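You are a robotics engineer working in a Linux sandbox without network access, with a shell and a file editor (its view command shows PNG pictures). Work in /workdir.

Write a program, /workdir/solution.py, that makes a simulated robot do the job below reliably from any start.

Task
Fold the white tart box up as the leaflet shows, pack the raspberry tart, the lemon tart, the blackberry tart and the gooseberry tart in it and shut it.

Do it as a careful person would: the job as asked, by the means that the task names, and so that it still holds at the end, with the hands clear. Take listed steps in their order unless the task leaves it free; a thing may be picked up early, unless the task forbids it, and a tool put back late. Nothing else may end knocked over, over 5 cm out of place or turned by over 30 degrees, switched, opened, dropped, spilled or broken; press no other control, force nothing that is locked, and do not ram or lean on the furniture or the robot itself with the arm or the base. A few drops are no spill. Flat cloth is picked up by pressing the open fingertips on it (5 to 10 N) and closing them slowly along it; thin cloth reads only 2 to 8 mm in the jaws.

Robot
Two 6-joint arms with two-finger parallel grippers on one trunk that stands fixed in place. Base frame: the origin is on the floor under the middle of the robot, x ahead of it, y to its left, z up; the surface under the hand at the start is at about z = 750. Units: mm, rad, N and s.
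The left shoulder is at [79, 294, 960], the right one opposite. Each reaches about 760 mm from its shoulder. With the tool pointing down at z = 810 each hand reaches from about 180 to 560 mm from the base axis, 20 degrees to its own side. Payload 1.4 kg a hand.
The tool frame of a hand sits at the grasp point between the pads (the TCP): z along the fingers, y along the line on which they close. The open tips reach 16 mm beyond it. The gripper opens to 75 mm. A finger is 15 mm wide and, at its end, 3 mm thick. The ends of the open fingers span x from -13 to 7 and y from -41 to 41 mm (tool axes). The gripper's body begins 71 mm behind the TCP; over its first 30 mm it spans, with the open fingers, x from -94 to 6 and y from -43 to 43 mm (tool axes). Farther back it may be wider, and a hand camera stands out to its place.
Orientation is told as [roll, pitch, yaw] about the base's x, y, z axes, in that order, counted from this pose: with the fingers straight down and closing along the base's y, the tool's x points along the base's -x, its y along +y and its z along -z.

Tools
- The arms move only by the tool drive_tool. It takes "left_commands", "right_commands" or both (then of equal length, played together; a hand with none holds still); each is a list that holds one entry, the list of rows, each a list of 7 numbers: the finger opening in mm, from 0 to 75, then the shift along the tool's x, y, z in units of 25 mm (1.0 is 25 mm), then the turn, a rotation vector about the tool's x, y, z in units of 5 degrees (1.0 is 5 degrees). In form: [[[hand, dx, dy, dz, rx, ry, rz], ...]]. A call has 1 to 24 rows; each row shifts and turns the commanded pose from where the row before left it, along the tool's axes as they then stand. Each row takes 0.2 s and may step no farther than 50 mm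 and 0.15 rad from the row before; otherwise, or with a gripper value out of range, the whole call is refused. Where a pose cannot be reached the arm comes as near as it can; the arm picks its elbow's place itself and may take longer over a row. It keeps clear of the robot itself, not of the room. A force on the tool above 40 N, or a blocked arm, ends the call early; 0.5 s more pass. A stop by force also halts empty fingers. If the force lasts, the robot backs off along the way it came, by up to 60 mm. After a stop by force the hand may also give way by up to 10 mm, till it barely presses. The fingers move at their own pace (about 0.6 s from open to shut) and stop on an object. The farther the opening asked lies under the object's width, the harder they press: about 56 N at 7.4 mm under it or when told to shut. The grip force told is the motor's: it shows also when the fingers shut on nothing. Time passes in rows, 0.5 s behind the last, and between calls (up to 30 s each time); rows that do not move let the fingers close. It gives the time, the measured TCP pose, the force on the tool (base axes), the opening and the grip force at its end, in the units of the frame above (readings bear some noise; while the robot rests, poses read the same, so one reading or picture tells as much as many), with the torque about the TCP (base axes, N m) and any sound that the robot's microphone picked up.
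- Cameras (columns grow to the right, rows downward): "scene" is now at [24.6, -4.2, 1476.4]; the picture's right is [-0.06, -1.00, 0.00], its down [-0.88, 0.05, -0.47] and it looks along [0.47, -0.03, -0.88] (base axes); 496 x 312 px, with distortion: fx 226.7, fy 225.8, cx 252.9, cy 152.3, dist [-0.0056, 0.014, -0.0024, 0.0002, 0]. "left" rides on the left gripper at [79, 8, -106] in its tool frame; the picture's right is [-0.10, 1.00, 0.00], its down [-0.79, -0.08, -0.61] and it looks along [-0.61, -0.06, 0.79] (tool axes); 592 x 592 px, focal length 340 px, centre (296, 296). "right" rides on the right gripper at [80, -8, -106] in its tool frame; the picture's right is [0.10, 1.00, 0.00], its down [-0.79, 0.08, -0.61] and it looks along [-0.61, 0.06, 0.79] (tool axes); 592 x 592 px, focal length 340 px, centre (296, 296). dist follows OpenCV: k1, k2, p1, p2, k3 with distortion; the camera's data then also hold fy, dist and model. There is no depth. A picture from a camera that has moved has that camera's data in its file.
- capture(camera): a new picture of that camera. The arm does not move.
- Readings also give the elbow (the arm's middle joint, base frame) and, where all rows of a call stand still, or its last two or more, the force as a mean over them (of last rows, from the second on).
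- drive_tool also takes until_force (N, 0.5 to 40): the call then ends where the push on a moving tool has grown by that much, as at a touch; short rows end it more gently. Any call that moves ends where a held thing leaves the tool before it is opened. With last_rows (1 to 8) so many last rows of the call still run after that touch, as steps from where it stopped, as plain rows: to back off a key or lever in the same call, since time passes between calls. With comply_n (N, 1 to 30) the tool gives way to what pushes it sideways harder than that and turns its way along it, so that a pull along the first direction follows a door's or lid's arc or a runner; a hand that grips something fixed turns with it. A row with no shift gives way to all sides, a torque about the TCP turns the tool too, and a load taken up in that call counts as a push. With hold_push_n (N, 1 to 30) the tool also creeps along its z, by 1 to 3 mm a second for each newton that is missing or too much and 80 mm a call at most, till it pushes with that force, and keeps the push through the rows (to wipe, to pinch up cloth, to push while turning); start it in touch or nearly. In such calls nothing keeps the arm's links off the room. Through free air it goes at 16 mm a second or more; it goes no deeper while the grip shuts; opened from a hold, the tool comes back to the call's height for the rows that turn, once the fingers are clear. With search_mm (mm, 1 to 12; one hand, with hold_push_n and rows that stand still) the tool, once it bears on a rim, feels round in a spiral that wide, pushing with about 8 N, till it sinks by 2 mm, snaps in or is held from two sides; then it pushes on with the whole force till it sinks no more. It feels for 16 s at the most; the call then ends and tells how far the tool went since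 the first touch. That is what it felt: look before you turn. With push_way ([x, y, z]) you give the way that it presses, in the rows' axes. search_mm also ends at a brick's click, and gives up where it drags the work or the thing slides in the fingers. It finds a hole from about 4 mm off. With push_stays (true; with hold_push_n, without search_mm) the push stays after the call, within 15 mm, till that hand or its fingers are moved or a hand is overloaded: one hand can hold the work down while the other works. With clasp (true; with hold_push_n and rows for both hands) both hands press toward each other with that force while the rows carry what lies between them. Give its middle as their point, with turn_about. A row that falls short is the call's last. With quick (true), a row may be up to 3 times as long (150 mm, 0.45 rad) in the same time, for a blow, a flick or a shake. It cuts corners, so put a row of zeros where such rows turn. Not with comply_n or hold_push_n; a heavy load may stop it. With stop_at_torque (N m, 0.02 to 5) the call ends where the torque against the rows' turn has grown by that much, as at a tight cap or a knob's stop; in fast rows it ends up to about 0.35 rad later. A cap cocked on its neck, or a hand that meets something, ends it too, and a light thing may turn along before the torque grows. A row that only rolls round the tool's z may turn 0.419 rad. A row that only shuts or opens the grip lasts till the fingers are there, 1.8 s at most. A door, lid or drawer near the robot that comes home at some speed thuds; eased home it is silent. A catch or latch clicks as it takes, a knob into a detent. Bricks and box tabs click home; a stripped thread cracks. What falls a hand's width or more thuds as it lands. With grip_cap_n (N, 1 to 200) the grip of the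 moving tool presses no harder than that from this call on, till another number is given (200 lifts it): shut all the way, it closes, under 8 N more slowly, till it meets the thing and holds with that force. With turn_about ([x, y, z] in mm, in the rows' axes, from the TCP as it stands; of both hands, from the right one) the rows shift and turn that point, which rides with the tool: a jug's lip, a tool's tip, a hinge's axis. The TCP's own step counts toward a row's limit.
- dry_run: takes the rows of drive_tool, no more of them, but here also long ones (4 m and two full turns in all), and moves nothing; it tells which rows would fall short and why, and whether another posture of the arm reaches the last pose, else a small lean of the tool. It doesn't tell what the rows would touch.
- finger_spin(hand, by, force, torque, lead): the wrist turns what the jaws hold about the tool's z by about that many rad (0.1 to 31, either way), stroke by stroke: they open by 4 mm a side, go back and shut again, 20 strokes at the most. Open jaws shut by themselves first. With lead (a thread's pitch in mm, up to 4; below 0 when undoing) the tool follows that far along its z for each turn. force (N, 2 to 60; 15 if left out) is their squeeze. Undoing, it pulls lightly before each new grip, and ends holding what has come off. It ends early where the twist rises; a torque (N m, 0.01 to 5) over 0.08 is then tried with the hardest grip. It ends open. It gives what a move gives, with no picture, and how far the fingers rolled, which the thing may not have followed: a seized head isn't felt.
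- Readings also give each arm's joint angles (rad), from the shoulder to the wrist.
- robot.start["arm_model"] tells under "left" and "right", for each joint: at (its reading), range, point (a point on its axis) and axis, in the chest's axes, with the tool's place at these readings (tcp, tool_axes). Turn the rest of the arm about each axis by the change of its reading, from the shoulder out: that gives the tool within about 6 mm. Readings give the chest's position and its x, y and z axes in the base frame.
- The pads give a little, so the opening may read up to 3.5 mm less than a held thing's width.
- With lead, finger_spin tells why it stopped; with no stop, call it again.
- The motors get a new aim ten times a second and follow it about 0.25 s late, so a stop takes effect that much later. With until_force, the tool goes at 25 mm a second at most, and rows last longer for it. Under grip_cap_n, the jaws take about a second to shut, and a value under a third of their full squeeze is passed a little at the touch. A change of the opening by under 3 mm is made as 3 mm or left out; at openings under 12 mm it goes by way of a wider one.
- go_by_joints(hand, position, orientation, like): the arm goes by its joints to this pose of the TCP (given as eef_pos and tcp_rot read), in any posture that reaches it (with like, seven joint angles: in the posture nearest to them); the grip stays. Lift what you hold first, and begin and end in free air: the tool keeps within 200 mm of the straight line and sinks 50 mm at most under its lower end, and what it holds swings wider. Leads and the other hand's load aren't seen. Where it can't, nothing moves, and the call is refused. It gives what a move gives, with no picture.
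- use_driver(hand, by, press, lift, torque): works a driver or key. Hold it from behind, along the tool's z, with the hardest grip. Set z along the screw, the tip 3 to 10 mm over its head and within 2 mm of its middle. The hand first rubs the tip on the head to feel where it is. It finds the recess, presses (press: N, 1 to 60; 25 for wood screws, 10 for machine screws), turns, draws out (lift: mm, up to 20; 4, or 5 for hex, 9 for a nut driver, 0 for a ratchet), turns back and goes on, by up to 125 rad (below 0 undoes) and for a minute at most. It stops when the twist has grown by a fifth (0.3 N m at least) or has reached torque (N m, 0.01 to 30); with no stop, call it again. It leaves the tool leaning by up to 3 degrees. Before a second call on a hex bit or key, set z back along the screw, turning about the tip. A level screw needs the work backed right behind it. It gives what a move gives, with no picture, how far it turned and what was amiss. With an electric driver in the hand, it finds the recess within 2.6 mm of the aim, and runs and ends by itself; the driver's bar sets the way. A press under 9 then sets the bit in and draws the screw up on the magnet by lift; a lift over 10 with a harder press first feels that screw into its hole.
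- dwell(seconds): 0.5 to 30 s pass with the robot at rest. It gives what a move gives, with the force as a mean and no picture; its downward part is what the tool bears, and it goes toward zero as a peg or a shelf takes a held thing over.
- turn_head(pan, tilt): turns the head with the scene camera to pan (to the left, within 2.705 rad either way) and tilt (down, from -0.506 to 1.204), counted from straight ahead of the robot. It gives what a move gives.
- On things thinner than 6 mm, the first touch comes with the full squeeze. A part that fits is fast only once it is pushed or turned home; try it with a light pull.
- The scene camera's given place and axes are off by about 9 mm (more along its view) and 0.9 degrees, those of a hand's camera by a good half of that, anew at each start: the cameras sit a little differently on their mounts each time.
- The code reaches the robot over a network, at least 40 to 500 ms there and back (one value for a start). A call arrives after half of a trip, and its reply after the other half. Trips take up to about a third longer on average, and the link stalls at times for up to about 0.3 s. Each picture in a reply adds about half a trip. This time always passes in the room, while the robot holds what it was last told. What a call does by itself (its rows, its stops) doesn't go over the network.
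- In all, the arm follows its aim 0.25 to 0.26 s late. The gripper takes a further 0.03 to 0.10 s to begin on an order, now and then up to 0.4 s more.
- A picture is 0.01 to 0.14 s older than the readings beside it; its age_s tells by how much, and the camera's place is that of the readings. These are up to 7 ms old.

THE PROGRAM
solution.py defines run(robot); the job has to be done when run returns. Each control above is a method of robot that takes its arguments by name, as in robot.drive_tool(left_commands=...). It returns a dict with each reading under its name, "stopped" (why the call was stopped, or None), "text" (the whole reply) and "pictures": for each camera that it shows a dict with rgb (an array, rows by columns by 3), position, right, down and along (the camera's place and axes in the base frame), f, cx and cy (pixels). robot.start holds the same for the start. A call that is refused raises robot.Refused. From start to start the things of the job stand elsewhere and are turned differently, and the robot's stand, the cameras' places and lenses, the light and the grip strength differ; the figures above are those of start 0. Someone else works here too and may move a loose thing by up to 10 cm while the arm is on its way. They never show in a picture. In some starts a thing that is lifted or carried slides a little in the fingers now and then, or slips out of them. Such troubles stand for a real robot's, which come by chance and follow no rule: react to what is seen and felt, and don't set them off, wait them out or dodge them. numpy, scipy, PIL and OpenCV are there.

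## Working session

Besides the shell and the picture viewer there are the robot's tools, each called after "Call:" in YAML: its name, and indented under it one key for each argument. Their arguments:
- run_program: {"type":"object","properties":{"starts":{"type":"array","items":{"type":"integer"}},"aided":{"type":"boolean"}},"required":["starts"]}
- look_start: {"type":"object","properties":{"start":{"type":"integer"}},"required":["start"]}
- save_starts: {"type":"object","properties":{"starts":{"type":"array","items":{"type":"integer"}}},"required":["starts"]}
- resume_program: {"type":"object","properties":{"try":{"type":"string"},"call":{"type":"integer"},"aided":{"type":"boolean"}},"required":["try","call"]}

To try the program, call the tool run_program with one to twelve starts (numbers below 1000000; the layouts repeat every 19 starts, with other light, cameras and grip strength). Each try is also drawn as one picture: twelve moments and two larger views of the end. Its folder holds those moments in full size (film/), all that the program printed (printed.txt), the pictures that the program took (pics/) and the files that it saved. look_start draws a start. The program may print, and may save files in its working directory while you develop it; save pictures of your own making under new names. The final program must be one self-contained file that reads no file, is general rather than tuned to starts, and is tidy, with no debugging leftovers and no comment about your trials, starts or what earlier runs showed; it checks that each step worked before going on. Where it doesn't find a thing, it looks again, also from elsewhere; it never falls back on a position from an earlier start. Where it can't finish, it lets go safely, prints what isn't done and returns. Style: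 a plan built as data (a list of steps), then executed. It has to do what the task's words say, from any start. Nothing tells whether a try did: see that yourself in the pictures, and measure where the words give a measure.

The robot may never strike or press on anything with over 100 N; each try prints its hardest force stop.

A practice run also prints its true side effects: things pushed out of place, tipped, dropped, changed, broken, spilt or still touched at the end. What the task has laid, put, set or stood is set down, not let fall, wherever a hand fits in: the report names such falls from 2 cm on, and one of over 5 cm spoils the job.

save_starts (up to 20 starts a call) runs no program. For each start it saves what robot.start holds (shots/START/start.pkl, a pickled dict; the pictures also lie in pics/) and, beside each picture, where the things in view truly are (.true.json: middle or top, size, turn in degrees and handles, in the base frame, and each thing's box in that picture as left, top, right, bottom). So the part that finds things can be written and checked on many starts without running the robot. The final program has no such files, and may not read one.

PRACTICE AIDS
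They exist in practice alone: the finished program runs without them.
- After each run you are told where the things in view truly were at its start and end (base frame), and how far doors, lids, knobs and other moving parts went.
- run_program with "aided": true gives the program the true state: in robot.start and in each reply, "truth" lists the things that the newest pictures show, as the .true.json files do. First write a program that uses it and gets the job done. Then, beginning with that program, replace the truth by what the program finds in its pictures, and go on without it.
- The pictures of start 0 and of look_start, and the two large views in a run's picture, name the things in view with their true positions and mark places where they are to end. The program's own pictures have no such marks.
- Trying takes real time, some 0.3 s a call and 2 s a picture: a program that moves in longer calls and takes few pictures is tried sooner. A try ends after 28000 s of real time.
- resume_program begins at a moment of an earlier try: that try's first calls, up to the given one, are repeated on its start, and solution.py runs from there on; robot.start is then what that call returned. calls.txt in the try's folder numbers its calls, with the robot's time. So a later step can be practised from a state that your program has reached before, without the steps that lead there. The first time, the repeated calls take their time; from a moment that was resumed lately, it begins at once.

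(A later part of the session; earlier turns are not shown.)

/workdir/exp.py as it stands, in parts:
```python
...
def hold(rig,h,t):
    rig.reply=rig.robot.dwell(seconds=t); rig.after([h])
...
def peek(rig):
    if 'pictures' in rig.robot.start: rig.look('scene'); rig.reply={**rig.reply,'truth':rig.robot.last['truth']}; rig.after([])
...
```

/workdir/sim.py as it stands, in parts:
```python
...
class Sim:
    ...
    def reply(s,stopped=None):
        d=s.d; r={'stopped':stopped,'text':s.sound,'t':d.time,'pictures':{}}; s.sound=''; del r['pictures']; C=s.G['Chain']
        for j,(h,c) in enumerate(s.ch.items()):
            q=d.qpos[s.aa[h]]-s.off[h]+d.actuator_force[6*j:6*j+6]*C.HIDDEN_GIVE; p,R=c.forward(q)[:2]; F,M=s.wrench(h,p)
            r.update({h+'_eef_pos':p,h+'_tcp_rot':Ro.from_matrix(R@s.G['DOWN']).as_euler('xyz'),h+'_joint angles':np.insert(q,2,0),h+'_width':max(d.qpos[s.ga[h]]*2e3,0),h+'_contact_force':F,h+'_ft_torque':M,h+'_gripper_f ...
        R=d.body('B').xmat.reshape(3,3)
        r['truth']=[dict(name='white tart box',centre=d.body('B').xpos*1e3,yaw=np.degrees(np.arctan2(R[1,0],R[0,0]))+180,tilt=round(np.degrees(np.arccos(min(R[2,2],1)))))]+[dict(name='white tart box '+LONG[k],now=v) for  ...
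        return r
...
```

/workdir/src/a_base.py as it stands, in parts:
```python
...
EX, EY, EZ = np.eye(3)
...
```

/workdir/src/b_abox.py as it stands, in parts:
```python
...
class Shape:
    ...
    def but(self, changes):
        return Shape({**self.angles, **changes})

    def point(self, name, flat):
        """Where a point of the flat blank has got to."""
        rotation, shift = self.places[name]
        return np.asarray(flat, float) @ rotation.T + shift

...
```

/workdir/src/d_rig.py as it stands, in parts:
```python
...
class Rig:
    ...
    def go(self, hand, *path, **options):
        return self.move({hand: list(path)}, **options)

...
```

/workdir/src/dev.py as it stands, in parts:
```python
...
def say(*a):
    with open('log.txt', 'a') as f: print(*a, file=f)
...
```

```bash
cd /workdir; L2X='s/ (FS|NS|FW|IW|WT|NFe|FFe)[0-9]+//g; s/ l g[^r]* r g/ r g/;' ./l2 60
```

```text
/workdir/runs/078_start14
#389 r g[0,-293,156] e[1,0,1] w72 F[-2,7,0] B423,-171,752,7 FL99 FWg91 NW89 
#390 l g[101,59,30] e[-0,1,2] w2 F[-1,0,2] B420,-139,753,-2 tilt1 BW38 FL99 FWg91 
#391 l g[86,79,75] e[-2,-0,-1] w30 F[9,-5,-2] B414,-138,751,-2 FL99 FWg91 NW89 
shut 21 24 (315, 70, 45, 30, 40) (270, 55, 0)
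#394 l g[0,111,64] e[-3,0,0] w50 F[5,-2,-2] B414,-138,751,-2 FL99 FWg91 NW89 
#395 l g[0,96,34] e[-2,0,1] w50 F[-4,1,2] B414,-138,751,-2 FL99 FWg91 NW89 
#396 r g[-32,-311,96] e[-0,3,0] w0 F[0,1,1] B414,-138,751,-2 FL99 FWg91 NW89 
#397 r g[0,-275,83] e[-1,3,-0] w0 F[0,-5,-4] B414,-138,751,-2 BW37 FL99 FWg91 NW89 
#398 r g[0,-241,148] e[0,1,-0] w0 F[0,-5,-1] B414,-138,752,-2 BW47 FL99 FWg91 NW89 
#399 l g[0,96,34] e[-1,-0,1] w50 F[-2,2,0] B414,-138,752,-2 BW47 FL99 FWg91 NW89 
#400 r g[0,-163,198] e[-1,1,-0] w0 F[3,-4,-2] B414,-137,752,-2 BW70 FL99 FWg91 LID3 NW89 
#401 l g[0,96,34] e[-1,-0,1] w50 F[-2,2,2] B414,-137,752,-2 BW70 FL99 FWg91 LID3 NW89 
#402 r g[0,-64,200] e[-0,0,2] w0 F[4,-2,-1] B415,-140,759,-2 tilt5 BW90 FL99 FWg91 LID8 NW89 
#403 l g[0,96,34] e[-0,0,1] w50 F[-2,2,1] B415,-140,759,-2 tilt5 FL99 FWg91 LID8 NW89 
#404 r g[0,-24,168] e[1,-0,3] w0 F[0,-2,3] B418,-144,773,-1 tilt14 FL99 FWg91 LID25 NW89 
#405 l g[0,96,34] e[-0,0,0] w50 F[0,1,0] B418,-144,773,-1 tilt14 FL99 LID25 NW89 
#406 r g[0,-3,132] e[1,0,1] w0 F[0,-3,4] B418,-142,767,-1 tilt10 FL99 LID50 NW89 
#407 l g[0,96,34] e[-0,0,0] w50 F[0,1,1] B418,-142,767,-1 tilt10 FL99 LID50 NW89 
#408 r g[0,16,109] e[0,0,0] w0 F[-4,-3,3] B418,-136,751,-1 FL99 LID62 NW89 
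#409 l g[0,96,34] e[-0,0,0] w50 F[0,1,1] B418,-136,752,-1 FL99 LID62 NW89 
#410 r g[0,31,91] e[2,0,2] w0 F[-4,-3,3] B418,-136,751,-1 FL99 LID71 NW89 
#411 l g[0,96,34] e[-0,0,0] w50 F[-1,1,1] B418,-136,751,-1 FL99 LID71 NW89 
#412 r g[0,40,77] e[2,2,3] w0 F[-3,-2,2] B418,-136,751,-1 FL99 LID78 NW89 
#413 l g[0,96,34] e[-0,0,0] w50 F[-1,0,1] B418,-136,751,-1 FL99 LID78 NW89 
```

View /workdir/runs/078_start14/film.png

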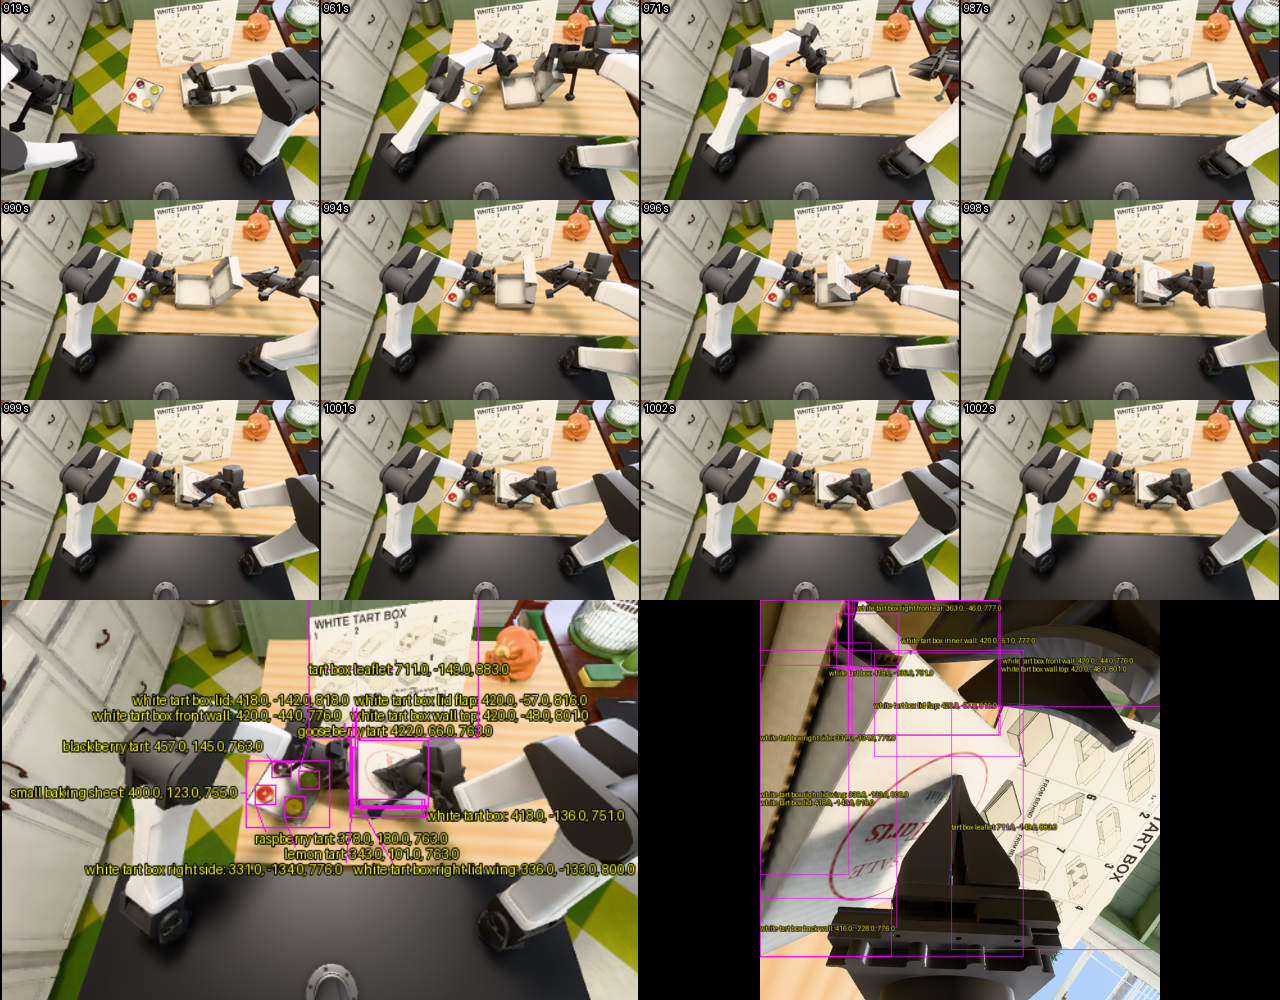

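```bash
cd /workdir; cat exp.py | head -60; grep -n "^def \|^class " crease.py; cat x
```

```text
class Crease:
    def __init__(s, key, point, out, length, flip=False, lean=0):
        s.key=key; s.p, s.u, s.L = np.r_[point, CARD], np.r_[out, 0.], length
        s.axis = np.cross(s.u, EZ)
        y = s.u * (-1 if flip else 1); s.side = -1 if flip else 1
        s.R = np.c_[np.cross(y, -EZ), y, -EZ] @ about(EY, -lean)
    def pose(s, d, phi, w, z=0, push=0, jaws=None):
        R = about(s.axis, phi) @ s.R
        return Pose(s.p - d * s.u + z * EZ + R[:, 1] * s.side * w / 2, R, w if jaws is None else jaws, -push * EZ)
def geom(c, d, al, s=0):
    a = np.radians(al); x, z = d + c.L * np.cos(a), c.L * np.sin(a); w = np.sqrt(x * x + z * z - s * s)
    return np.degrees(np.arctan2(z, x) - np.arctan2(s, w)), w
def face(c,a,w,r=16,hand=None,press=0):
    return Pose(c.p-1.5*EZ+about(c.axis,a)@c.u*r,about(c.axis,(a if hand is None else hand)-90)@c.R,w,-press*EZ)
def hold(rig,h,t):
    rig.reply=rig.robot.dwell(seconds=t); rig.after([h])
def let_go(rig,h,c,a0,b,r):
    rig.go(h,*[face(c,a,0,r) for a in np.linspace(a0,b,8)],face(c,b,60,r+2),face(c,b,60,r+2),face(c,b,60,r+2),face(c,90,60,r+2).but(shift=c.u*15*(b<70)),spin=8)
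def overfold(rig,h,c,top,r):
    rig.go(h,*[face(c,a,0,r,press=3) for a in np.arange(90,top+.1,4)],speed=99)
    hold(rig,h,8); let_go(rig,h,c,top,top*.6+3,r); rig.go(h,rig.goals[h].but(tip=[*rig.goals[h].tip[:2],70]))
def margin(rig,h,poses,other=None):
    arm=rig.arms[h]; o=rig.arms[[x for x in HANDS if x!=h][0]]; q=arm.q; m=1e9
    ob=o.balls(o.q if other is None else other,20)
    for i,p in enumerate(poses):
        q=rig.joints_for(h,p,q) if i else first_joints(rig,h,p)
        if q is None: return -99,None
        m=min(m,np.degrees(arm.chain.room(q))*2,arm.body_gap(q,p.width)-30,gap_between(arm.balls(q,p.width),ob)-28)
    return m,q
def first_joints(rig,h,p):
    arm=rig.arms[h]; W=rig.box.world(p.tip)-rig.box.rotation@p.rotation[:,2]*180-arm.chain.points[0]
    q=rig.joints_for(h,p,np.array([np.arctan2(W[1],W[0]),.6,1.5,.9,1.57,0]))
    if q is not None: q[5]=(q[5]+np.pi)%(2*np.pi)-np.pi
    return q
def reach_to(rig,h,p,z=90):
    """turns the hand the way that its wrist allows"""
    g=rig.goals[h]; arm=rig.arms[h]; a=g.but(tip=[*g.tip[:2],max(g.tip[2],z)],push=(0,0,0)); b=p.but(tip=[*p.tip[:2],max(p.tip[2],z)])
    qa,qb=rig.joints_for(h,a,arm.q),first_joints(rig,h,b); mid=[]
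    if qb is None: raise Trouble('no reach')
    if qa is not None:
        for s in (1/3,2/3):
            P,R=arm.true_pose(qa+(qb-qa)*s); t=a.tip+(b.tip-a.tip)*s; mid.append(Pose(t,rig.box.rotation.T@R,a.width+(b.width-a.width)*s))
    rig.go(h,a,*mid,b,p,spin=7.5)
travel=reach_to
def ear_path(sx,sy,flip,top=140,r=32,z=33):
    P=[]
    for b in np.arange(0,top+1,10):
        R=about(EZ,b*sx*sy); P.append(Pose(np.array([86.5*sx,88*sy,z])+R@EY*sy*r,R@attitude(90+180*flip),0))
    return P
def pin(rig,h,tip,R,N=10,w=0):
    p=Pose(tip,R,w); travel(rig,h,p.but(shift=EZ*20)); rig.go(h,p,p.but(push=-N*EZ),speed=6,rest=1)
def unpin(rig,h,z=60):
    g=rig.goals[h].but(push=(0,0,0)); rig.go(h,g,g.but(shift=EZ*z),speed=12)
LEAN=0
def left_R(phi,flip=False): c=Crease('',[0,0],[0,1],1,flip,LEAN); return about(c.axis,phi)@c.R
def dirv(a): return np.array([0,np.cos(np.radians(a)),np.sin(np.radians(a))])
CR={'FS':Crease('FS',[86.5,0],[1,0],49.1),'NS':Crease('NS',[-86.5,0],[-1,0],49.1),'IW':Crease('IW',[0,144],[0,1],49.6),
    'FWg':Crease('FWg',[81.5,-240],[1,0],41.5),'NW':Crease('NW',[-81.5,-240],[-1,0],41.5),'FL':Crease('FL',[0,-314],[0,-1],41)}
def variant(c,flip,along=0): return Crease(c.key,c.p[:2]+c.axis[:2]*along,c.u[:2],c.L,flip)
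def best(rig,h,c,top):
1:class Crease:
10:def geom(c, d, al, s=0):
13:def face(c,a,w,r=16,hand=None,press=0):
15:def hold(rig,h,t):
17:def let_go(rig,h,c,a0,b,r):
19:def overfold(rig,h,c,top,r):
22:def margin(rig,h,poses,other=None):
30:def first_joints(rig,h,p):
35:def reach_to(rig,h,p,z=90):
45:def ear_path(sx,sy,flip,top=140,r=32,z=33):
50:def pin(rig,h,tip,R,N=10,w=0):
52:def unpin(rig,h,z=60):
55:def left_R(phi,flip=False): c=Crease('',[0,0],[0,1],1,flip,LEAN); return about(c.axis,phi)@c.R
56:def dirv(a): return np.array([0,np.cos(np.radians(a)),np.sin(np.radians(a))])
59:def variant(c,flip,along=0): return Crease(c.key,c.p[:2]+c.axis[:2]*along,c.u[:2],c.L,flip)
60:def best(rig,h,c,top):
65:def carry(rig,h,x,y,th):
70:def pressing(R,u,point,H,w,F):
73:def on_iw(g,u,r,F=0,w=0): return Pose(front_point(g,u,r,0)[0],left_R(g+u-90),w,-EZ*F)
74:def ease(rig,h,c,r,a=50):
76:def truth_shape(rig): return Shape({MINE[k]:v for k,v in angles(rig.reply).items()})
77:def sight(rig,h,free=(),reach=25,swing=8):
90:def setang(rig,**k): rig.shape=rig.shape.but({MINE[n]:v for n,v in k.items()})
91:def nick(rig,h,c,top=32,N=17,S=12,d=18):
105:def bite(rig,h,c,al,z=4,top=86):
114:def pinR(b,l,ro): return about(EZ,b)@about(EY,l)@about(EZ,ro)@DOWN
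115:def ear(rig,h,sx,sy,top=140):
122:def lpin(rig,x,b,l=48,N=8):
125:def ears(rig):
128:def park(rig,h): reach_to(rig,h,Pose(rig.box.local([230,400 if h=='left' else -400,930]),rig.box.rotation.T@attitude(0),75))
129:def move_box(rig,x,y,th,h='right',sx=-1):
135:def tilt_poses(sx,sy,flip,lean,y,top,z=24,a=96,N=5):
139:def tilt(rig,h,sx,sy,lean,y,top,N=6):
147:def fold_over(rig,g0,r=26,x=0,F=10,drag=.42,lead=6):
158:def front_point(g,u,r,off=3.5):
162:def resync(rig,h):
165:def straddle(rig,g0,u0,r=33,F=11,drag=.42,lead=5,x=0):
173:def on_wall(c,a,r,H,w,F):
176:def press_over(rig,h,c,r,top=150,turn_to=122,F=14,wait=9):
183:def wall(rig,h,c,place=None,top=150):
189:def side_crease(sx,flip,lam=0,along=0): return Crease('NS' if sx<0 else 'FS',[86.5*sx,along],[sx,0],49.1,flip,lam)
190:def floor_gap(p):
192:def pick_grip(rig,h,sx,top,places=()):
205:def grip_wall(rig,h,c,r=28):
209:def free_wall(rig,h,c,a,r=28):
211:def over(rig,h,sx,top=150,places=()):
218:def raise_side(rig,h,sx,top=108):
223:def quiet(on):
227:def nick_test(rig,h,c,N,S,mode,t=-2.6,top=12,d0=20):
243:def nick(rig,h,c,top=34,N=14,S=13,d0=20):
262:def raise_side(rig,h,sx,top=100):
267:def keep(rig,h,v):
271:def measure(rig,h,*keys):
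273:def nick(rig,h,c,a0,t=-2.2,N=14,S=13,d0=20):
288:def raise_side(rig,h,sx,place=None):
297:def over_path(g0,lean,x=0,bias=4):
305:def hold_pose(sx,y,lean,flip): return Pose([86.5*sx,y,26],about(EX,lean)@attitude(90+180*flip),0)
306:def hold_side(rig,h,sx,y,lean,f,place=None,N=10):
313:def iw_pose(g,u,r,w,flip,x=0,T=None): return Pose(front_point(g,u,r,0)[0]+EX*x,left_R((g+u if T is None else T)-90,flip),w)
314:def crease_inner(rig,h,g0,top=145,r=24):
329:def over_path(g0,u0,lean,x=0,bias=4):
337:def over_path(g0,u0,lean,x=0,bias=5,r=33,z=25):
346:def rpin(rig,y=-150,N=12):
352:def corner_pose(psi,z,down,bias=5,lean=15,x=0,under=0):
355:def rolled(d,lean,x=0,s=25,F=8,jaws=0,bias=4):
358:def hem_point(g,wt,iw,r,off):
361:def over_path(g0,lean,x=0,bias=4,r=33,z=22):
370:def insist(rig,h,p,**k):
373:def hem_pose(c,x,g,wt,iw,r,psi,w,push):
376:def soften_path(g0,lean,x=0):
383:def rpin(rig,others,N=12):
393:def close_path(lean,x=0,r=32,z=20):
398:def piece_table():
406:def card_gap(shape,p,skip=(),who=False):
413:class Grip:
419:def rate(rig,h,g,shapes,other=None):
424:def tip_box(rig,h,sx,sy,top,N=6):
435:def take(rig,h,g,shape=None,w=50,back=55,z=110):
438:def leave(rig,h,g,w=40,back=55):
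440:def fold_options(rig,panel,alongs,As,t0,top,leans,skip=()):
452:def choose(rig,h,o,other=None):
455:def comfort(arm,boxes,paths):
465:def fold_options(rig,panel,alongs,As,t0,top,leans,skip=(),depth=26):
477:def tip_box(rig,h,sy,top,places,N=6):
491:def flap_options(rig,panel,hand0s,top,As):
508:def fold_flap(rig,h,panel,hand0s,top,As=(35,50,65)):
517:def shift_box(rig,h,x,y,th):
527:def balls_gap(shape,c,r,skip=()):
535:def posture(rig,h,p):
538:def travel(rig,h,p,z=None):
566:def sight(rig,h,*a,**k):
572:def flap_options(rig,panel,hand0s,top,As):
589:def lid_path(S,r,yaw,psis,side,x=0):
595:def best_lid_path(rig,h):
605:def front_grip(rig,h='left'):
614:def socket(S,bw,lid,a,b,lean,flip,x=0,gapA=0,gapB=0,flap=92):
618:def fork(S,bw,lid,a,slant,lean,flip,x=0,gap=0,w=66):
622:def shut_path(S,lean,flip,x):
627:def best_shut(rig,h):
630:def peek(rig):
632:def holders(S,top=28):
644:def lid_paths(S):
654:def arms_gap(rig,pl,pr):
657:def shut_path(S,lean,flip,x):
664:def best_shut(rig,h):
669:def lid_path(S,yaw,psis,side,x=0):
675:def lid_paths(S):
685:def backstops():
693:def best_shut(rig,h):
#!/bin/bash
# x RUN CALL < body : builds an experiment
cat crease.py > exp.py; echo "def run(robot):
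    rig,_=restore(robot); h='right'" >> exp.py; sed 's/^/    /' >> exp.py; python3 mkx.py $1 $2 && python3 fake.py
```

```bash
cd /workdir; sed -n '/^def lid_path(/,/^def fork/p' crease.py; sed -n '/^def backstops/,$p' crease.py
```

```text
def lid_path(S,r,yaw,psis,side,x=0):
    A0=S.angles['back wall']; P=[]; C=[]
    for (b,l),psi in zip(((A0-8,0),(A0+10,3),(65,8),(90,14),(90,35),(90,55),(90,72),(90,82),(90,90)),np.interp([0,.1,.3,.5,.65,.8,.9,.95,1],[0,.5,1],psis)):
        s=S.but({'back wall':b,'lid':l}); p=Pose(s.point('lid',[x,-140.8-r,-2]),about(EX,psi)@about(EY,-side)@attitude(yaw),0); P.append(p); C.append(s)
    P=[P[0].but(shift=-P[0].rotation[:,2]*50)]+P
    return P,[S]+C
def best_lid_path(rig,h):
    o=[]
    for yaw in range(0,360,45):
        for p0 in (55,65,75):
            for p1 in (20,35,50):
                for p2 in (-10,10,30):
                    for side in (0,25):
                        P,C=lid_path(rig.shape,155,yaw,(p0,p1,p2),side); c=min(card_gap(s,p.but(shift=s.places['lid'][0]@EZ*-4)) for s,p in zip(C,P))
                        if c>-3: o.append((c,(yaw,p0,p1,p2,side),P))
    m=comfort(rig.arms[h],[rig.box.values],[x[-1] for x in o])[0]; i=m.argmax(); say('lid',round(m[i]),o[i][:2],len(o)); return o[i][-1]
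def front_grip(rig,h='left'):
    o=[]
    for al in (-50,-30,0):
        for lam in range(-50,1,10):
            for f in (0,1):
                g=Grip('front wall',al,28,lam,f); g.tip[2]=4.9; P=[g.on(rig.shape,40,55),g.on(rig.shape,40)]
                c=min(min(card_gap(rig.shape,p) for p in P),card_gap(rig.shape.but({'back wall':90,'lid':52}),g.on(rig.shape,10),('front wall','inner wall','wall top','near front ear','far front ear')))
                o.append((c,g,P))
    m=comfort(rig.arms[h],[rig.box.values],[x[-1] for x in o])[0]; i=np.minimum(m,[x[0]*2 for x in o]).argmax(); say('front',round(m[i]),round(o[i][0]),o[i][1].args); return o[i][1]
def socket(S,bw,lid,a,b,lean,flip,x=0,gapA=0,gapB=0,flap=92):
    s=S.but({'back wall':bw,'lid':lid,'flap':flap}); A=s.point('lid',[x,-314+a,-gapA]); B=s.point('flap',[x,-314-b,-gapB]); y=B-A; w=np.linalg.norm(y); y/=w
    z=np.cross(y,EX); z=z*np.cos(np.radians(lean))+EX*np.sin(np.radians(lean)); y=y*(-1 if flip else 1)
    return Pose((A+B)/2,np.c_[np.cross(y,z),y,z],w),s
def fork(S,bw,lid,a,slant,lean,flip,x=0,gap=0,w=66):
def lid_path(S,yaw,psis,side,x=0):
    A0=S.angles['back wall']; P=[]; C=[]
    for (b,l,r),psi in zip(((A0-8,0,152),(A0+10,3,160),(65,8,160),(90,12,152),(91,30,135),(91,48,120),(91,62,122),(91,72,128),(90,80,134),(90,86,138),(90,90,140)),np.interp([0,.1,.3,.5,.6,.7,.8,.85,.9,.95,1],[0,.5,1],psis)):
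        s=S.but({'back wall':b,'lid':l}); p=Pose(s.point('lid',[x,-140.8-r,-2]),about(EX,psi)@about(EY,-side)@attitude(yaw),0); P.append(p); C.append(s)
    P=[P[0].but(shift=-P[0].rotation[:,2]*50)]+P
    return P,[S]+C
def lid_paths(S):
    o=[]
    for yaw in range(0,360,45):
        for p0 in (50,60,70):
            for p1 in (30,45):
                for p2 in (10,30):
                    for side in (0,25,40):
                        P,C=lid_path(S,yaw,(p0,p1,p2),side); c=min(card_gap(s,p.but(shift=s.places['lid'][0]@EZ*-4)) for s,p in zip(C,P))
                        if c>-4: o.append((c,(yaw,p0,p1,p2,side),P))
    return o
def backstops():
    o=[]
    for yaw,w in ((0,0),(180,0),(90,50),(270,50)):
        for psi in (35,45,55):
            for side in (-20,0,20):
                p=Pose([0,96,34],about(EX,-psi)@about(EY,-side)@attitude(yaw),w)
                if floor_gap(p)>8: o.append(((yaw,psi,side),[p.but(shift=[0,15,30]),p]))
    return o
def best_shut(rig,h):
    H=backstops(); a=comfort(rig.arms['left'],[rig.box.values],[x[-1] for x in H])[0]
    L=lid_paths(rig.shape); m=comfort(rig.arms[h],[rig.box.values],[x[-1] for x in L])[0]
    r=max((min(a[i],m[j],arms_gap(rig,H[i][-1][1],L[j][-1][-1])-28,25)-abs(H[i][0][2])/20,i,j) for i in range(len(H)) if a[i]>10 for j in np.argsort(-m)[:10])
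    _,i,j=r; say('shut',round(r[0]),round(m[j]),L[j][1],H[i][0]); return H[i][1],L[j][-1]
def backstops():
    o=[]
    for yaw,w in ((0,0),(180,0),(90,50),(270,50)):
        for psi in (35,45,55):
            for side in (-20,0,20):
                p=Pose([0,96,34],about(EX,-psi)@about(EY,-side)@attitude(yaw),w)
                if floor_gap(p)>8: o.append(((yaw,psi,side),[p.but(shift=[0,15,30]),p]))
    return o
def best_shut(rig,h):
    H=backstops(); a=comfort(rig.arms['left'],[rig.box.values],[x[-1] for x in H])[0]
    L=lid_paths(rig.shape); m=comfort(rig.arms[h],[rig.box.values],[x[-1] for x in L])[0]
    r=max((min(a[i],m[j],arms_gap(rig,H[i][-1][1],L[j][-1][-1])-28,25)-abs(H[i][0][2])/20,i,j) for i in range(len(H)) if a[i]>10 for j in np.argsort(-m)[:10])
    _,i,j=r; say('shut',round(r[0]),round(m[j]),L[j][1],H[i][0]); return H[i][1],L[j][-1]
```

```bash
cd /workdir; ./x 078 413 <<'E'
g=rig.goals[h]; S=rig.shape
def on(l,r): return g.but(tip=S.but({'back wall':90,'lid':l}).point('lid',[0,-140.8-r,-2]))
for l,r in ((84,136),(88,138),(91,140)): rig.go(h,on(l,r),speed=8,rest=2)
rig.go(h,on(91,140).but(push=[0,0,-8]),speed=8,rest=2); hold(rig,h,8); say(rig.reply['text'][-300:])
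rig.go(h,on(90,140),on(90,140).but(shift=EZ*15),speed=8,rest=2)
rig.go(h,on(90,140).but(shift=EZ*70),speed=15,rest=2); peek(rig)
rig.go('left',rig.goals['left'].but(shift=[0,30,50])); hold(rig,h,20); peek(rig)
E
```

```text
runs/078_start14/ck_at_413.pkl
fake ok
```

Call:
resume_program:
  try: "078_start14"
  call: 413
  aided: true

```text
start 14: the program ran to its end; ended at 1042 s after 11 calls; force stops 0; side effects: tart box lid is still touched; picture: runs/079_start14/film.png
truly, at the start (base frame, mm): white tart box middle [350.0, -206.0, 751.0], turned 161.0 degrees; raspberry tart middle [378.0, 179.0, 763.0], turned -114.0 degrees; white tart box inside top [349.0, -208.0, 753.0], turned 161.0 degrees; lemon tart middle [343.0, 100.0, 763.0], turned -114.0 degrees; blackberry tart middle [456.0, 145.0, 763.0], turned -114.0 degrees; gooseberry tart middle [422.0, 66.0, 763.0], turned -114.0 degrees; small baking sheet middle [400.0, 123.0, 755.0], turned -114.0 degrees; white tart box right front ear middle [284.0, -59.0, 751.0], turned to -0.0 degrees (shut 90.0, open 0.0); white tart box right side middle [245.0, -170.0, 751.0], turned to 0.0 degrees (shut 90.0, open 0.0); white tart box front wall middle [388.0, -96.0, 751.0], turned to -0.0 degrees (shut 90.0, open 0.0); white tart box wall top middle [397.0, -70.0, 751.0], turned to -0.0 degrees (shut 90.0, open 0.0); white tart box inner wall middle [406.0, -44.0, 751.0], turned to 0.0 degrees (shut 90.0, open 0.0); white tart box right back ear middle [207.0, -279.0, 751.0], turned to 0.0 degrees (shut 90.0, open 0.0); white tart box left front ear middle [493.0, -131.0, 751.0], turned to -0.0 degrees (shut 90.0, open 0.0); white tart box left side middle [455.0, -242.0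, 751.0], turned to 0.0 degrees (shut 90.0, open 0.0); white tart box back wall middle [312.0, -316.0, 751.0], turned to -0.0 degrees (shut 90.0, open 0.0)
truly, at the end (base frame, mm): white tart box middle [418.0, -137.0, 752.0], turned 179.0 degrees; raspberry tart middle [378.0, 180.0, 763.0], turned -114.0 degrees; lemon tart middle [343.0, 101.0, 763.0], turned -114.0 degrees; blackberry tart middle [457.0, 145.0, 763.0], turned -114.0 degrees; gooseberry tart middle [422.0, 66.0, 763.0], turned -114.0 degrees; white tart box lid flap middle [420.0, -73.0, 860.0], turned to 98.8 degrees (shut 90.0, open 0.0); white tart box wall top middle [421.0, -48.0, 801.0], turned to 80.5 degrees (shut 90.0, open 0.0); white tart box lid middle [418.0, -156.0, 840.0], turned to 68.8 degrees (shut 90.0, open 0.0); white tart box front wall middle [421.0, -45.0, 776.0], turned to 89.5 degrees (shut 90.0, open 0.0); white tart box inner wall middle [420.0, -52.0, 777.0], turned to 98.5 degrees (shut 90.0, open 0.0); white tart box right front ear middle [363.0, -47.0, 776.0], turned to 89.6 degrees (shut 90.0, open 0.0); white tart box right lid wing middle [336.0, -142.0, 824.0], turned to 89.3 degrees (shut 90.0, open 0.0); white tart box left lid wing middle [500.0, -146.0, 824.0], turned to 90.8 degrees (shut 90.0, open 0.0); white tart box right side middle [332.0, -135.0, 776.0], turned to 89.4 degrees (shut 90.0, open 0.0); small baking sheet middle [400.0, 123.0, 755.0], turned -114.0 degrees; white tart box left side middle [505.0, -139.0, 776.0], turned to 89.7 degrees (shut 90.0, open 0.0)
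truly, parts that move: white tart box right front ear turns from 90 (shut) to 0 (open) degrees: -0 at the start, -0 to 89.6 on the way, 89.6 at the end; white tart box right side turns from 90 (shut) to 0 (open) degrees: 0 at the start, 0 to 89.4 on the way, 89.4 at the end; white tart box front wall turns from 90 (shut) to 0 (open) degrees: -0 at the start, -0 to 89.5 on the way, 89.5 at the end; white tart box wall top turns from 90 (shut) to 0 (open) degrees: -0 at the start, -0 to 80.5 on the way, 80.5 at the end; white tart box inner wall turns from 90 (shut) to 0 (open) degrees: 0 at the start, 0 to 98.5 on the way, 98.5 at the end; white tart box right back ear turns from 90 (shut) to 0 (open) degrees: 0 at the start, 0 to 90 on the way, 89.4 at the end; white tart box left front ear turns from 90 (shut) to 0 (open) degrees: -0 at the start, -0 to -0 on the way, -0 at the end; white tart box left side turns from 90 (shut) to 0 (open) degrees: 0 at the start, 0 to 89.7 on the way, 89.7 at the end
```

```bash
cd /workdir; L2X='s/ (FS|NS|FW|IW|WT|NFe|FFe)[0-9]+//g; s/ l g[^r]* r g/ r g/;' ./l2 30; ls runs/079_start14/pics | tail -4
```

```text
/workdir/runs/079_start14
#414 r g[0,43,68] e[3,2,4] w0 F[0,-1,4] B418,-136,751,-1 BW90 FL99 FWg91 LID81 NW89 
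#415 r g[0,46,59] e[3,1,3] w0 F[-3,-3,4] B418,-136,751,-1 BW90 FL99 FWg91 LID86 NW89 
#416 r g[0,48,52] e[2,2,2] w0 F[-2,-3,3] B418,-136,751,-1 BW90 FL99 FWg91 LID89 NW89 
#417 r g[0,48,52] e[0,-3,-2] w0 F[2,1,4] B418,-137,751,-1 BW90 FL99 FWg91 LID92 NW89 
#418 r g[0,48,52] e[0,-3,-2] w0 F[2,1,6] B418,-137,751,-1 BW90 FL99 FWg91 LID92 NW89 
gripper_force: 40.4
right_joint angles: [0.361, 0.438, 0, 2.583, -0.703, 1.435, 1.466]
right_elbow: [184, -253, 1198]
chest position: [-0, -0, 960]
chest axes: [[1, 0, 0.0001], [0, 1, 0], [-0.0001, 0, 1]]
head pan, tilt: [0.007, 1.121]
stops so far: 1, the hardest at 40 N
#419 r g[0,48,69] e[6,-0,4] w0 F[1,0,-2] B418,-137,751,-1 BW87 FL99 FWg91 LID85 NW89 
#420 r g[0,48,124] e[5,-1,4] w0 F[0,1,-3] B418,-137,751,-1 BW84 FL99 FWg91 LID69 NW89 
#421 l g[0,96,34] e[-0,0,0] w50 F[-1,1,1] B418,-137,751,-1 BW84 FL99 FWg91 LID69 NW89 
#422 l g[0,126,84] e[-0,0,1] w50 F[4,-2,-1] B418,-137,751,-1 BW84 FL99 FWg91 LID69 NW89 
#423 r g[0,48,124] e[4,-1,4] w0 F[1,0,-2] B418,-137,752,-1 BW84 FL99 FWg91 LID69 NW89 
#424 B418,-137,752,-1 BW84 FL99 FWg91 LID69 NW89 
495_scene.json
495_scene.png
498_scene.json
498_scene.png
```

```bash
cd /workdir; ls v | head -50; grep -n "heard" src/dev.py | head; grep -c heard runs/079_start14/log.txt
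```

```text
a.png
b.png
ortho0.png
ortho0m.png
ortho7.png
ortho7m.png
0
```

```bash
cd /workdir; cat src/dev.py; cat runs/079_start14/calls.txt | tail -12 | cut -c1-250; ls runs/079_start14/pics | head -20; ls runs/078_start14/film
```

```text
import pickle
BOTH = REC = True
np.set_printoptions(linewidth=200, suppress=True, precision=1)
SHORT = {'right side': 'NS', 'left side': 'FS', 'right front ear': 'NFe', 'left front ear': 'FFe', 'right back ear': 'NBe', 'left back ear': 'FBe',
         'front wall': 'FW', 'wall top': 'WT', 'inner wall': 'IW', 'back wall': 'BW', 'lid': 'LID', 'right lid wing': 'NW', 'left lid wing': 'FWg', 'lid flap': 'FL'}
def say(*a):
    with open('log.txt', 'a') as f: print(*a, file=f)
def tbox(r):
    t = [t for t in r.get('truth', []) if t['name'] == 'white tart box']
    return t[0] if t else None
def angles(r):
    return {SHORT[t['name'][15:]]: t['now'] for t in r.get('truth', []) if 'now' in t and t['name'][15:] in SHORT}
class Spy:
    def __init__(s, robot): s.r = robot; s.n = 0; s.start = robot.start; s.Refused = robot.Refused; s.last = robot.start
    def __getattr__(s, k):
        f = getattr(s.r, k)
        def g(*a, **kw):
            s.n += 1; s.last = f(*a, **kw); return s.last
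        return g
def dev_after(self, hands):
    r = self.reply; b = tbox(r)
    if REC:
      with open('rec.pkl', 'ab') as f: pickle.dump(dict(n=self.robot.n, hands=hands, r={k: v for k, v in r.items() if k != 'pictures'}, q={h: a.q for h, a in self.arms.items()}, m={h: a.joints(r) for h, a in self.arms.items()}), f)
    o = f"#{self.robot.n}"
    for h in HANDS:
        g, w = self.goals[h], self.where(h)
        if h not in hands and (w.tip[2] > 60 or not BOTH): continue
        o += f" {h[0]} g{g.tip.round(0).astype(int).tolist()} e{(w.tip-g.tip).round(1).tolist()} w{w.width:.0f} F{self.force(h).round(0).astype(int).tolist()} r{np.degrees(rotvec(w.rotation@g.rotation.T)).round(0).astype(int).tolist()} M{(np.array(r[h+'_ft_torque'])@self.box.rotation*100).round().astype(int).tolist()} G{r[h+'_gripper_force']:.0f}".replace(', ', ',')
    if b: o += f" B{int(b['centre'][0])},{int(b['centre'][1])},{int(b['centre'][2])},{int((b['yaw']) % 360 - 180)}" + (f" tilt{b['tilt']}" if b['tilt'] else '')
    o += ' ' + ' '.join(f"{k}{v:.0f}" for k, v in sorted(angles(r).items()) if abs(v) >= 1)
    snd = [l for l in r['text'].split('\n') if not l.startswith(('stops so far', 't:', 'left_', 'right_', 'chest', 'head pan', 'left joints allow', 'right joints allow', 'stopped'))]
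    say(o, r['stopped'] or '', *snd); checkpoint(self, 'at', quiet=True)
Rig.after = dev_after
def dev_calibrate(rig, n=6):
    b = tbox(rig.robot.start); guess = Frame(b['centre'][0], b['centre'][1], np.radians(b['yaw'] - 180)); rig.set_box(guess)
    park = {h: Pose(rig.box.local([230, 400 * s, 930]), rig.box.rotation.T @ attitude(0), 75) for h, s in (('left', 1), ('right', -1))}
    rig.park = park
    rig.move({h: [park[h]] for h in HANDS}); rig.look('scene')
    rng = np.random.default_rng(1)
    for h in HANDS[::-1]:
        arm = rig.arms[h]; pics = []
        while len(pics) < n:
            T = np.array([rng.uniform(-60, 60), rng.uniform(-150, 60) if h == 'right' else rng.uniform(0, 120), 0])
            W = rig.box.world(T) - arm.chain.points[0]; az = np.degrees(np.arctan2(W[1], W[0]) - rig.box.values[2])
            R = attitude(az, rng.uniform(0, 25)) @ DOWN @ attitude(np.linspace(-80, 80, n)[len(pics)], rng.uniform(-10, 15), rng.uniform(-20, 20))
            tip = T - R @ np.array([-0.3, 0, 0.95]) * rng.uniform(190, 300) - R @ np.array([79, 0, -122])
            if tip[2] < 40 or tip[0] > 90: continue
            try: qs = rig.rows_for(h, rig.fill(rig.goals[h], [Pose(tip, R, 75), park[h]], 35, 7))[1]
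            except Trouble: continue
            if min(arm.body_gap(q, 75) for q, *_ in qs) < 45: continue
            rig.go(h, Pose(tip, R, 75)); v = rig.look(h); pics.append(v.rgb)
            f = fit_camera(v, rig.box, 0.12)
            if f.share > 0.7: arm.add_sighting(arm.joints(rig.reply), f)
        arm.tips = v, find_finger_tips(pics), rig.reply[h + '_width']
        rig.go(h, park[h])
    rig.set_box(calibrate(list(rig.arms.values()), rig.box, guess))
    for h in HANDS: rig.goals[h] = rig.where(h)
    checkpoint(rig, 'cal')
import base64, io
RESUME = None
class _P(pickle.Pickler):
    def persistent_id(s, o): return 'spy' if isinstance(o, Spy) else None
    def reducer_override(s, o):
        if isinstance(o, type) and o.__name__ in globals() and globals()[o.__name__] is o and o.__module__ == __name__:
            return eval, (f"__import__('builtins').DEVG['{o.__name__}']",)
        return NotImplemented
import builtins; builtins.DEVG = globals()
def checkpoint(rig, name, extra=None, quiet=False):
    reply = rig.reply; rig.reply = {k: v for k, v in reply.items() if k != 'pictures'}
    for a in rig.arms.values():
        if a.tips is not None: a.tips[0].rgb = None
    f = io.BytesIO(); _P(f).dump((rig, rig.robot.n, extra)); rig.reply = reply
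    open(f'ck_{name}_{rig.robot.n}.pkl', 'wb').write(f.getvalue())
    if not quiet: say('== checkpoint', name, rig.robot.n)
def restore(robot):
    spy = Spy(robot)
    class U(pickle.Unpickler):
        def persistent_load(s, pid): return spy
    rig, spy.n, extra = U(io.BytesIO(base64.b64decode(RESUME))).load()
    if not hasattr(rig, 'goals'):
        rig.trim = {h: np.zeros(3) for h in HANDS}; rig.goals = {h: Pose(EZ, DOWN) for h in HANDS}; rig.goals = {h: rig.where(h) for h in HANDS}; rig.park = {h: Pose(*p, 75) for h, p in rig.park.items()}
    for a in rig.arms.values():
        if not hasattr(a, 'lead'): a.lead = np.zeros(6)
    return rig, extra
def from_truth(rig):
    b = tbox(rig.reply) or tbox(rig.robot.last)
    if not b: return
    rig.set_box(Frame(b['centre'][0], b['centre'][1], np.radians(b['yaw'] % 360 - 180)))

MINE={'NS':'near side','FS':'far side','NFe':'near front ear','FFe':'far front ear','NBe':'near back ear','FBe':'far back ear','FW':'front wall','WT':'wall top','IW':'inner wall','BW':'back wall','LID':'lid','NW':'near wing','FWg':'far wing','FL':'flap'}
def draw_fit(f):
    im=f.view.rgb[...,::-1].copy(); o=f.outline(); found,w=nearest_steps(f.white,o.pixels,o.across,2.5); miss=np.abs(((found-o.pixels)*o.across).sum(1))
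    for p,ok in zip(o.pixels,(miss<1.3)&(w>0)): cv2.circle(im,tuple((p*4).astype(int)),5,(0,160,0) if ok else (0,0,255),-1,cv2.LINE_AA,2)
    cv2.putText(im,'%.2f %d'%(f.share,f.count),(5,20),0,.7,(255,0,255),2); return im
413 1001.9 s capture
414 1003.3 s drive_tool
415 1004.7 s drive_tool
416 1006.0 s drive_tool
417 1007.4 s drive_tool
418 1015.9 s dwell
419 1017.7 s drive_tool
420 1019.5 s drive_tool
421 1019.6 s capture
422 1020.9 s drive_tool
423 1041.5 s dwell
424 1041.6 s capture
487_scene.json
487_scene.png
495_scene.json
495_scene.png
498_scene.json
498_scene.png
00_919s.png
01_961s.png
02_971s.png
03_987s.png
04_990s.png
05_994s.png
06_996s.png
07_998s.png
08_999s.png
09_1001s.png
10_1002s.png
11_1002s.png
```

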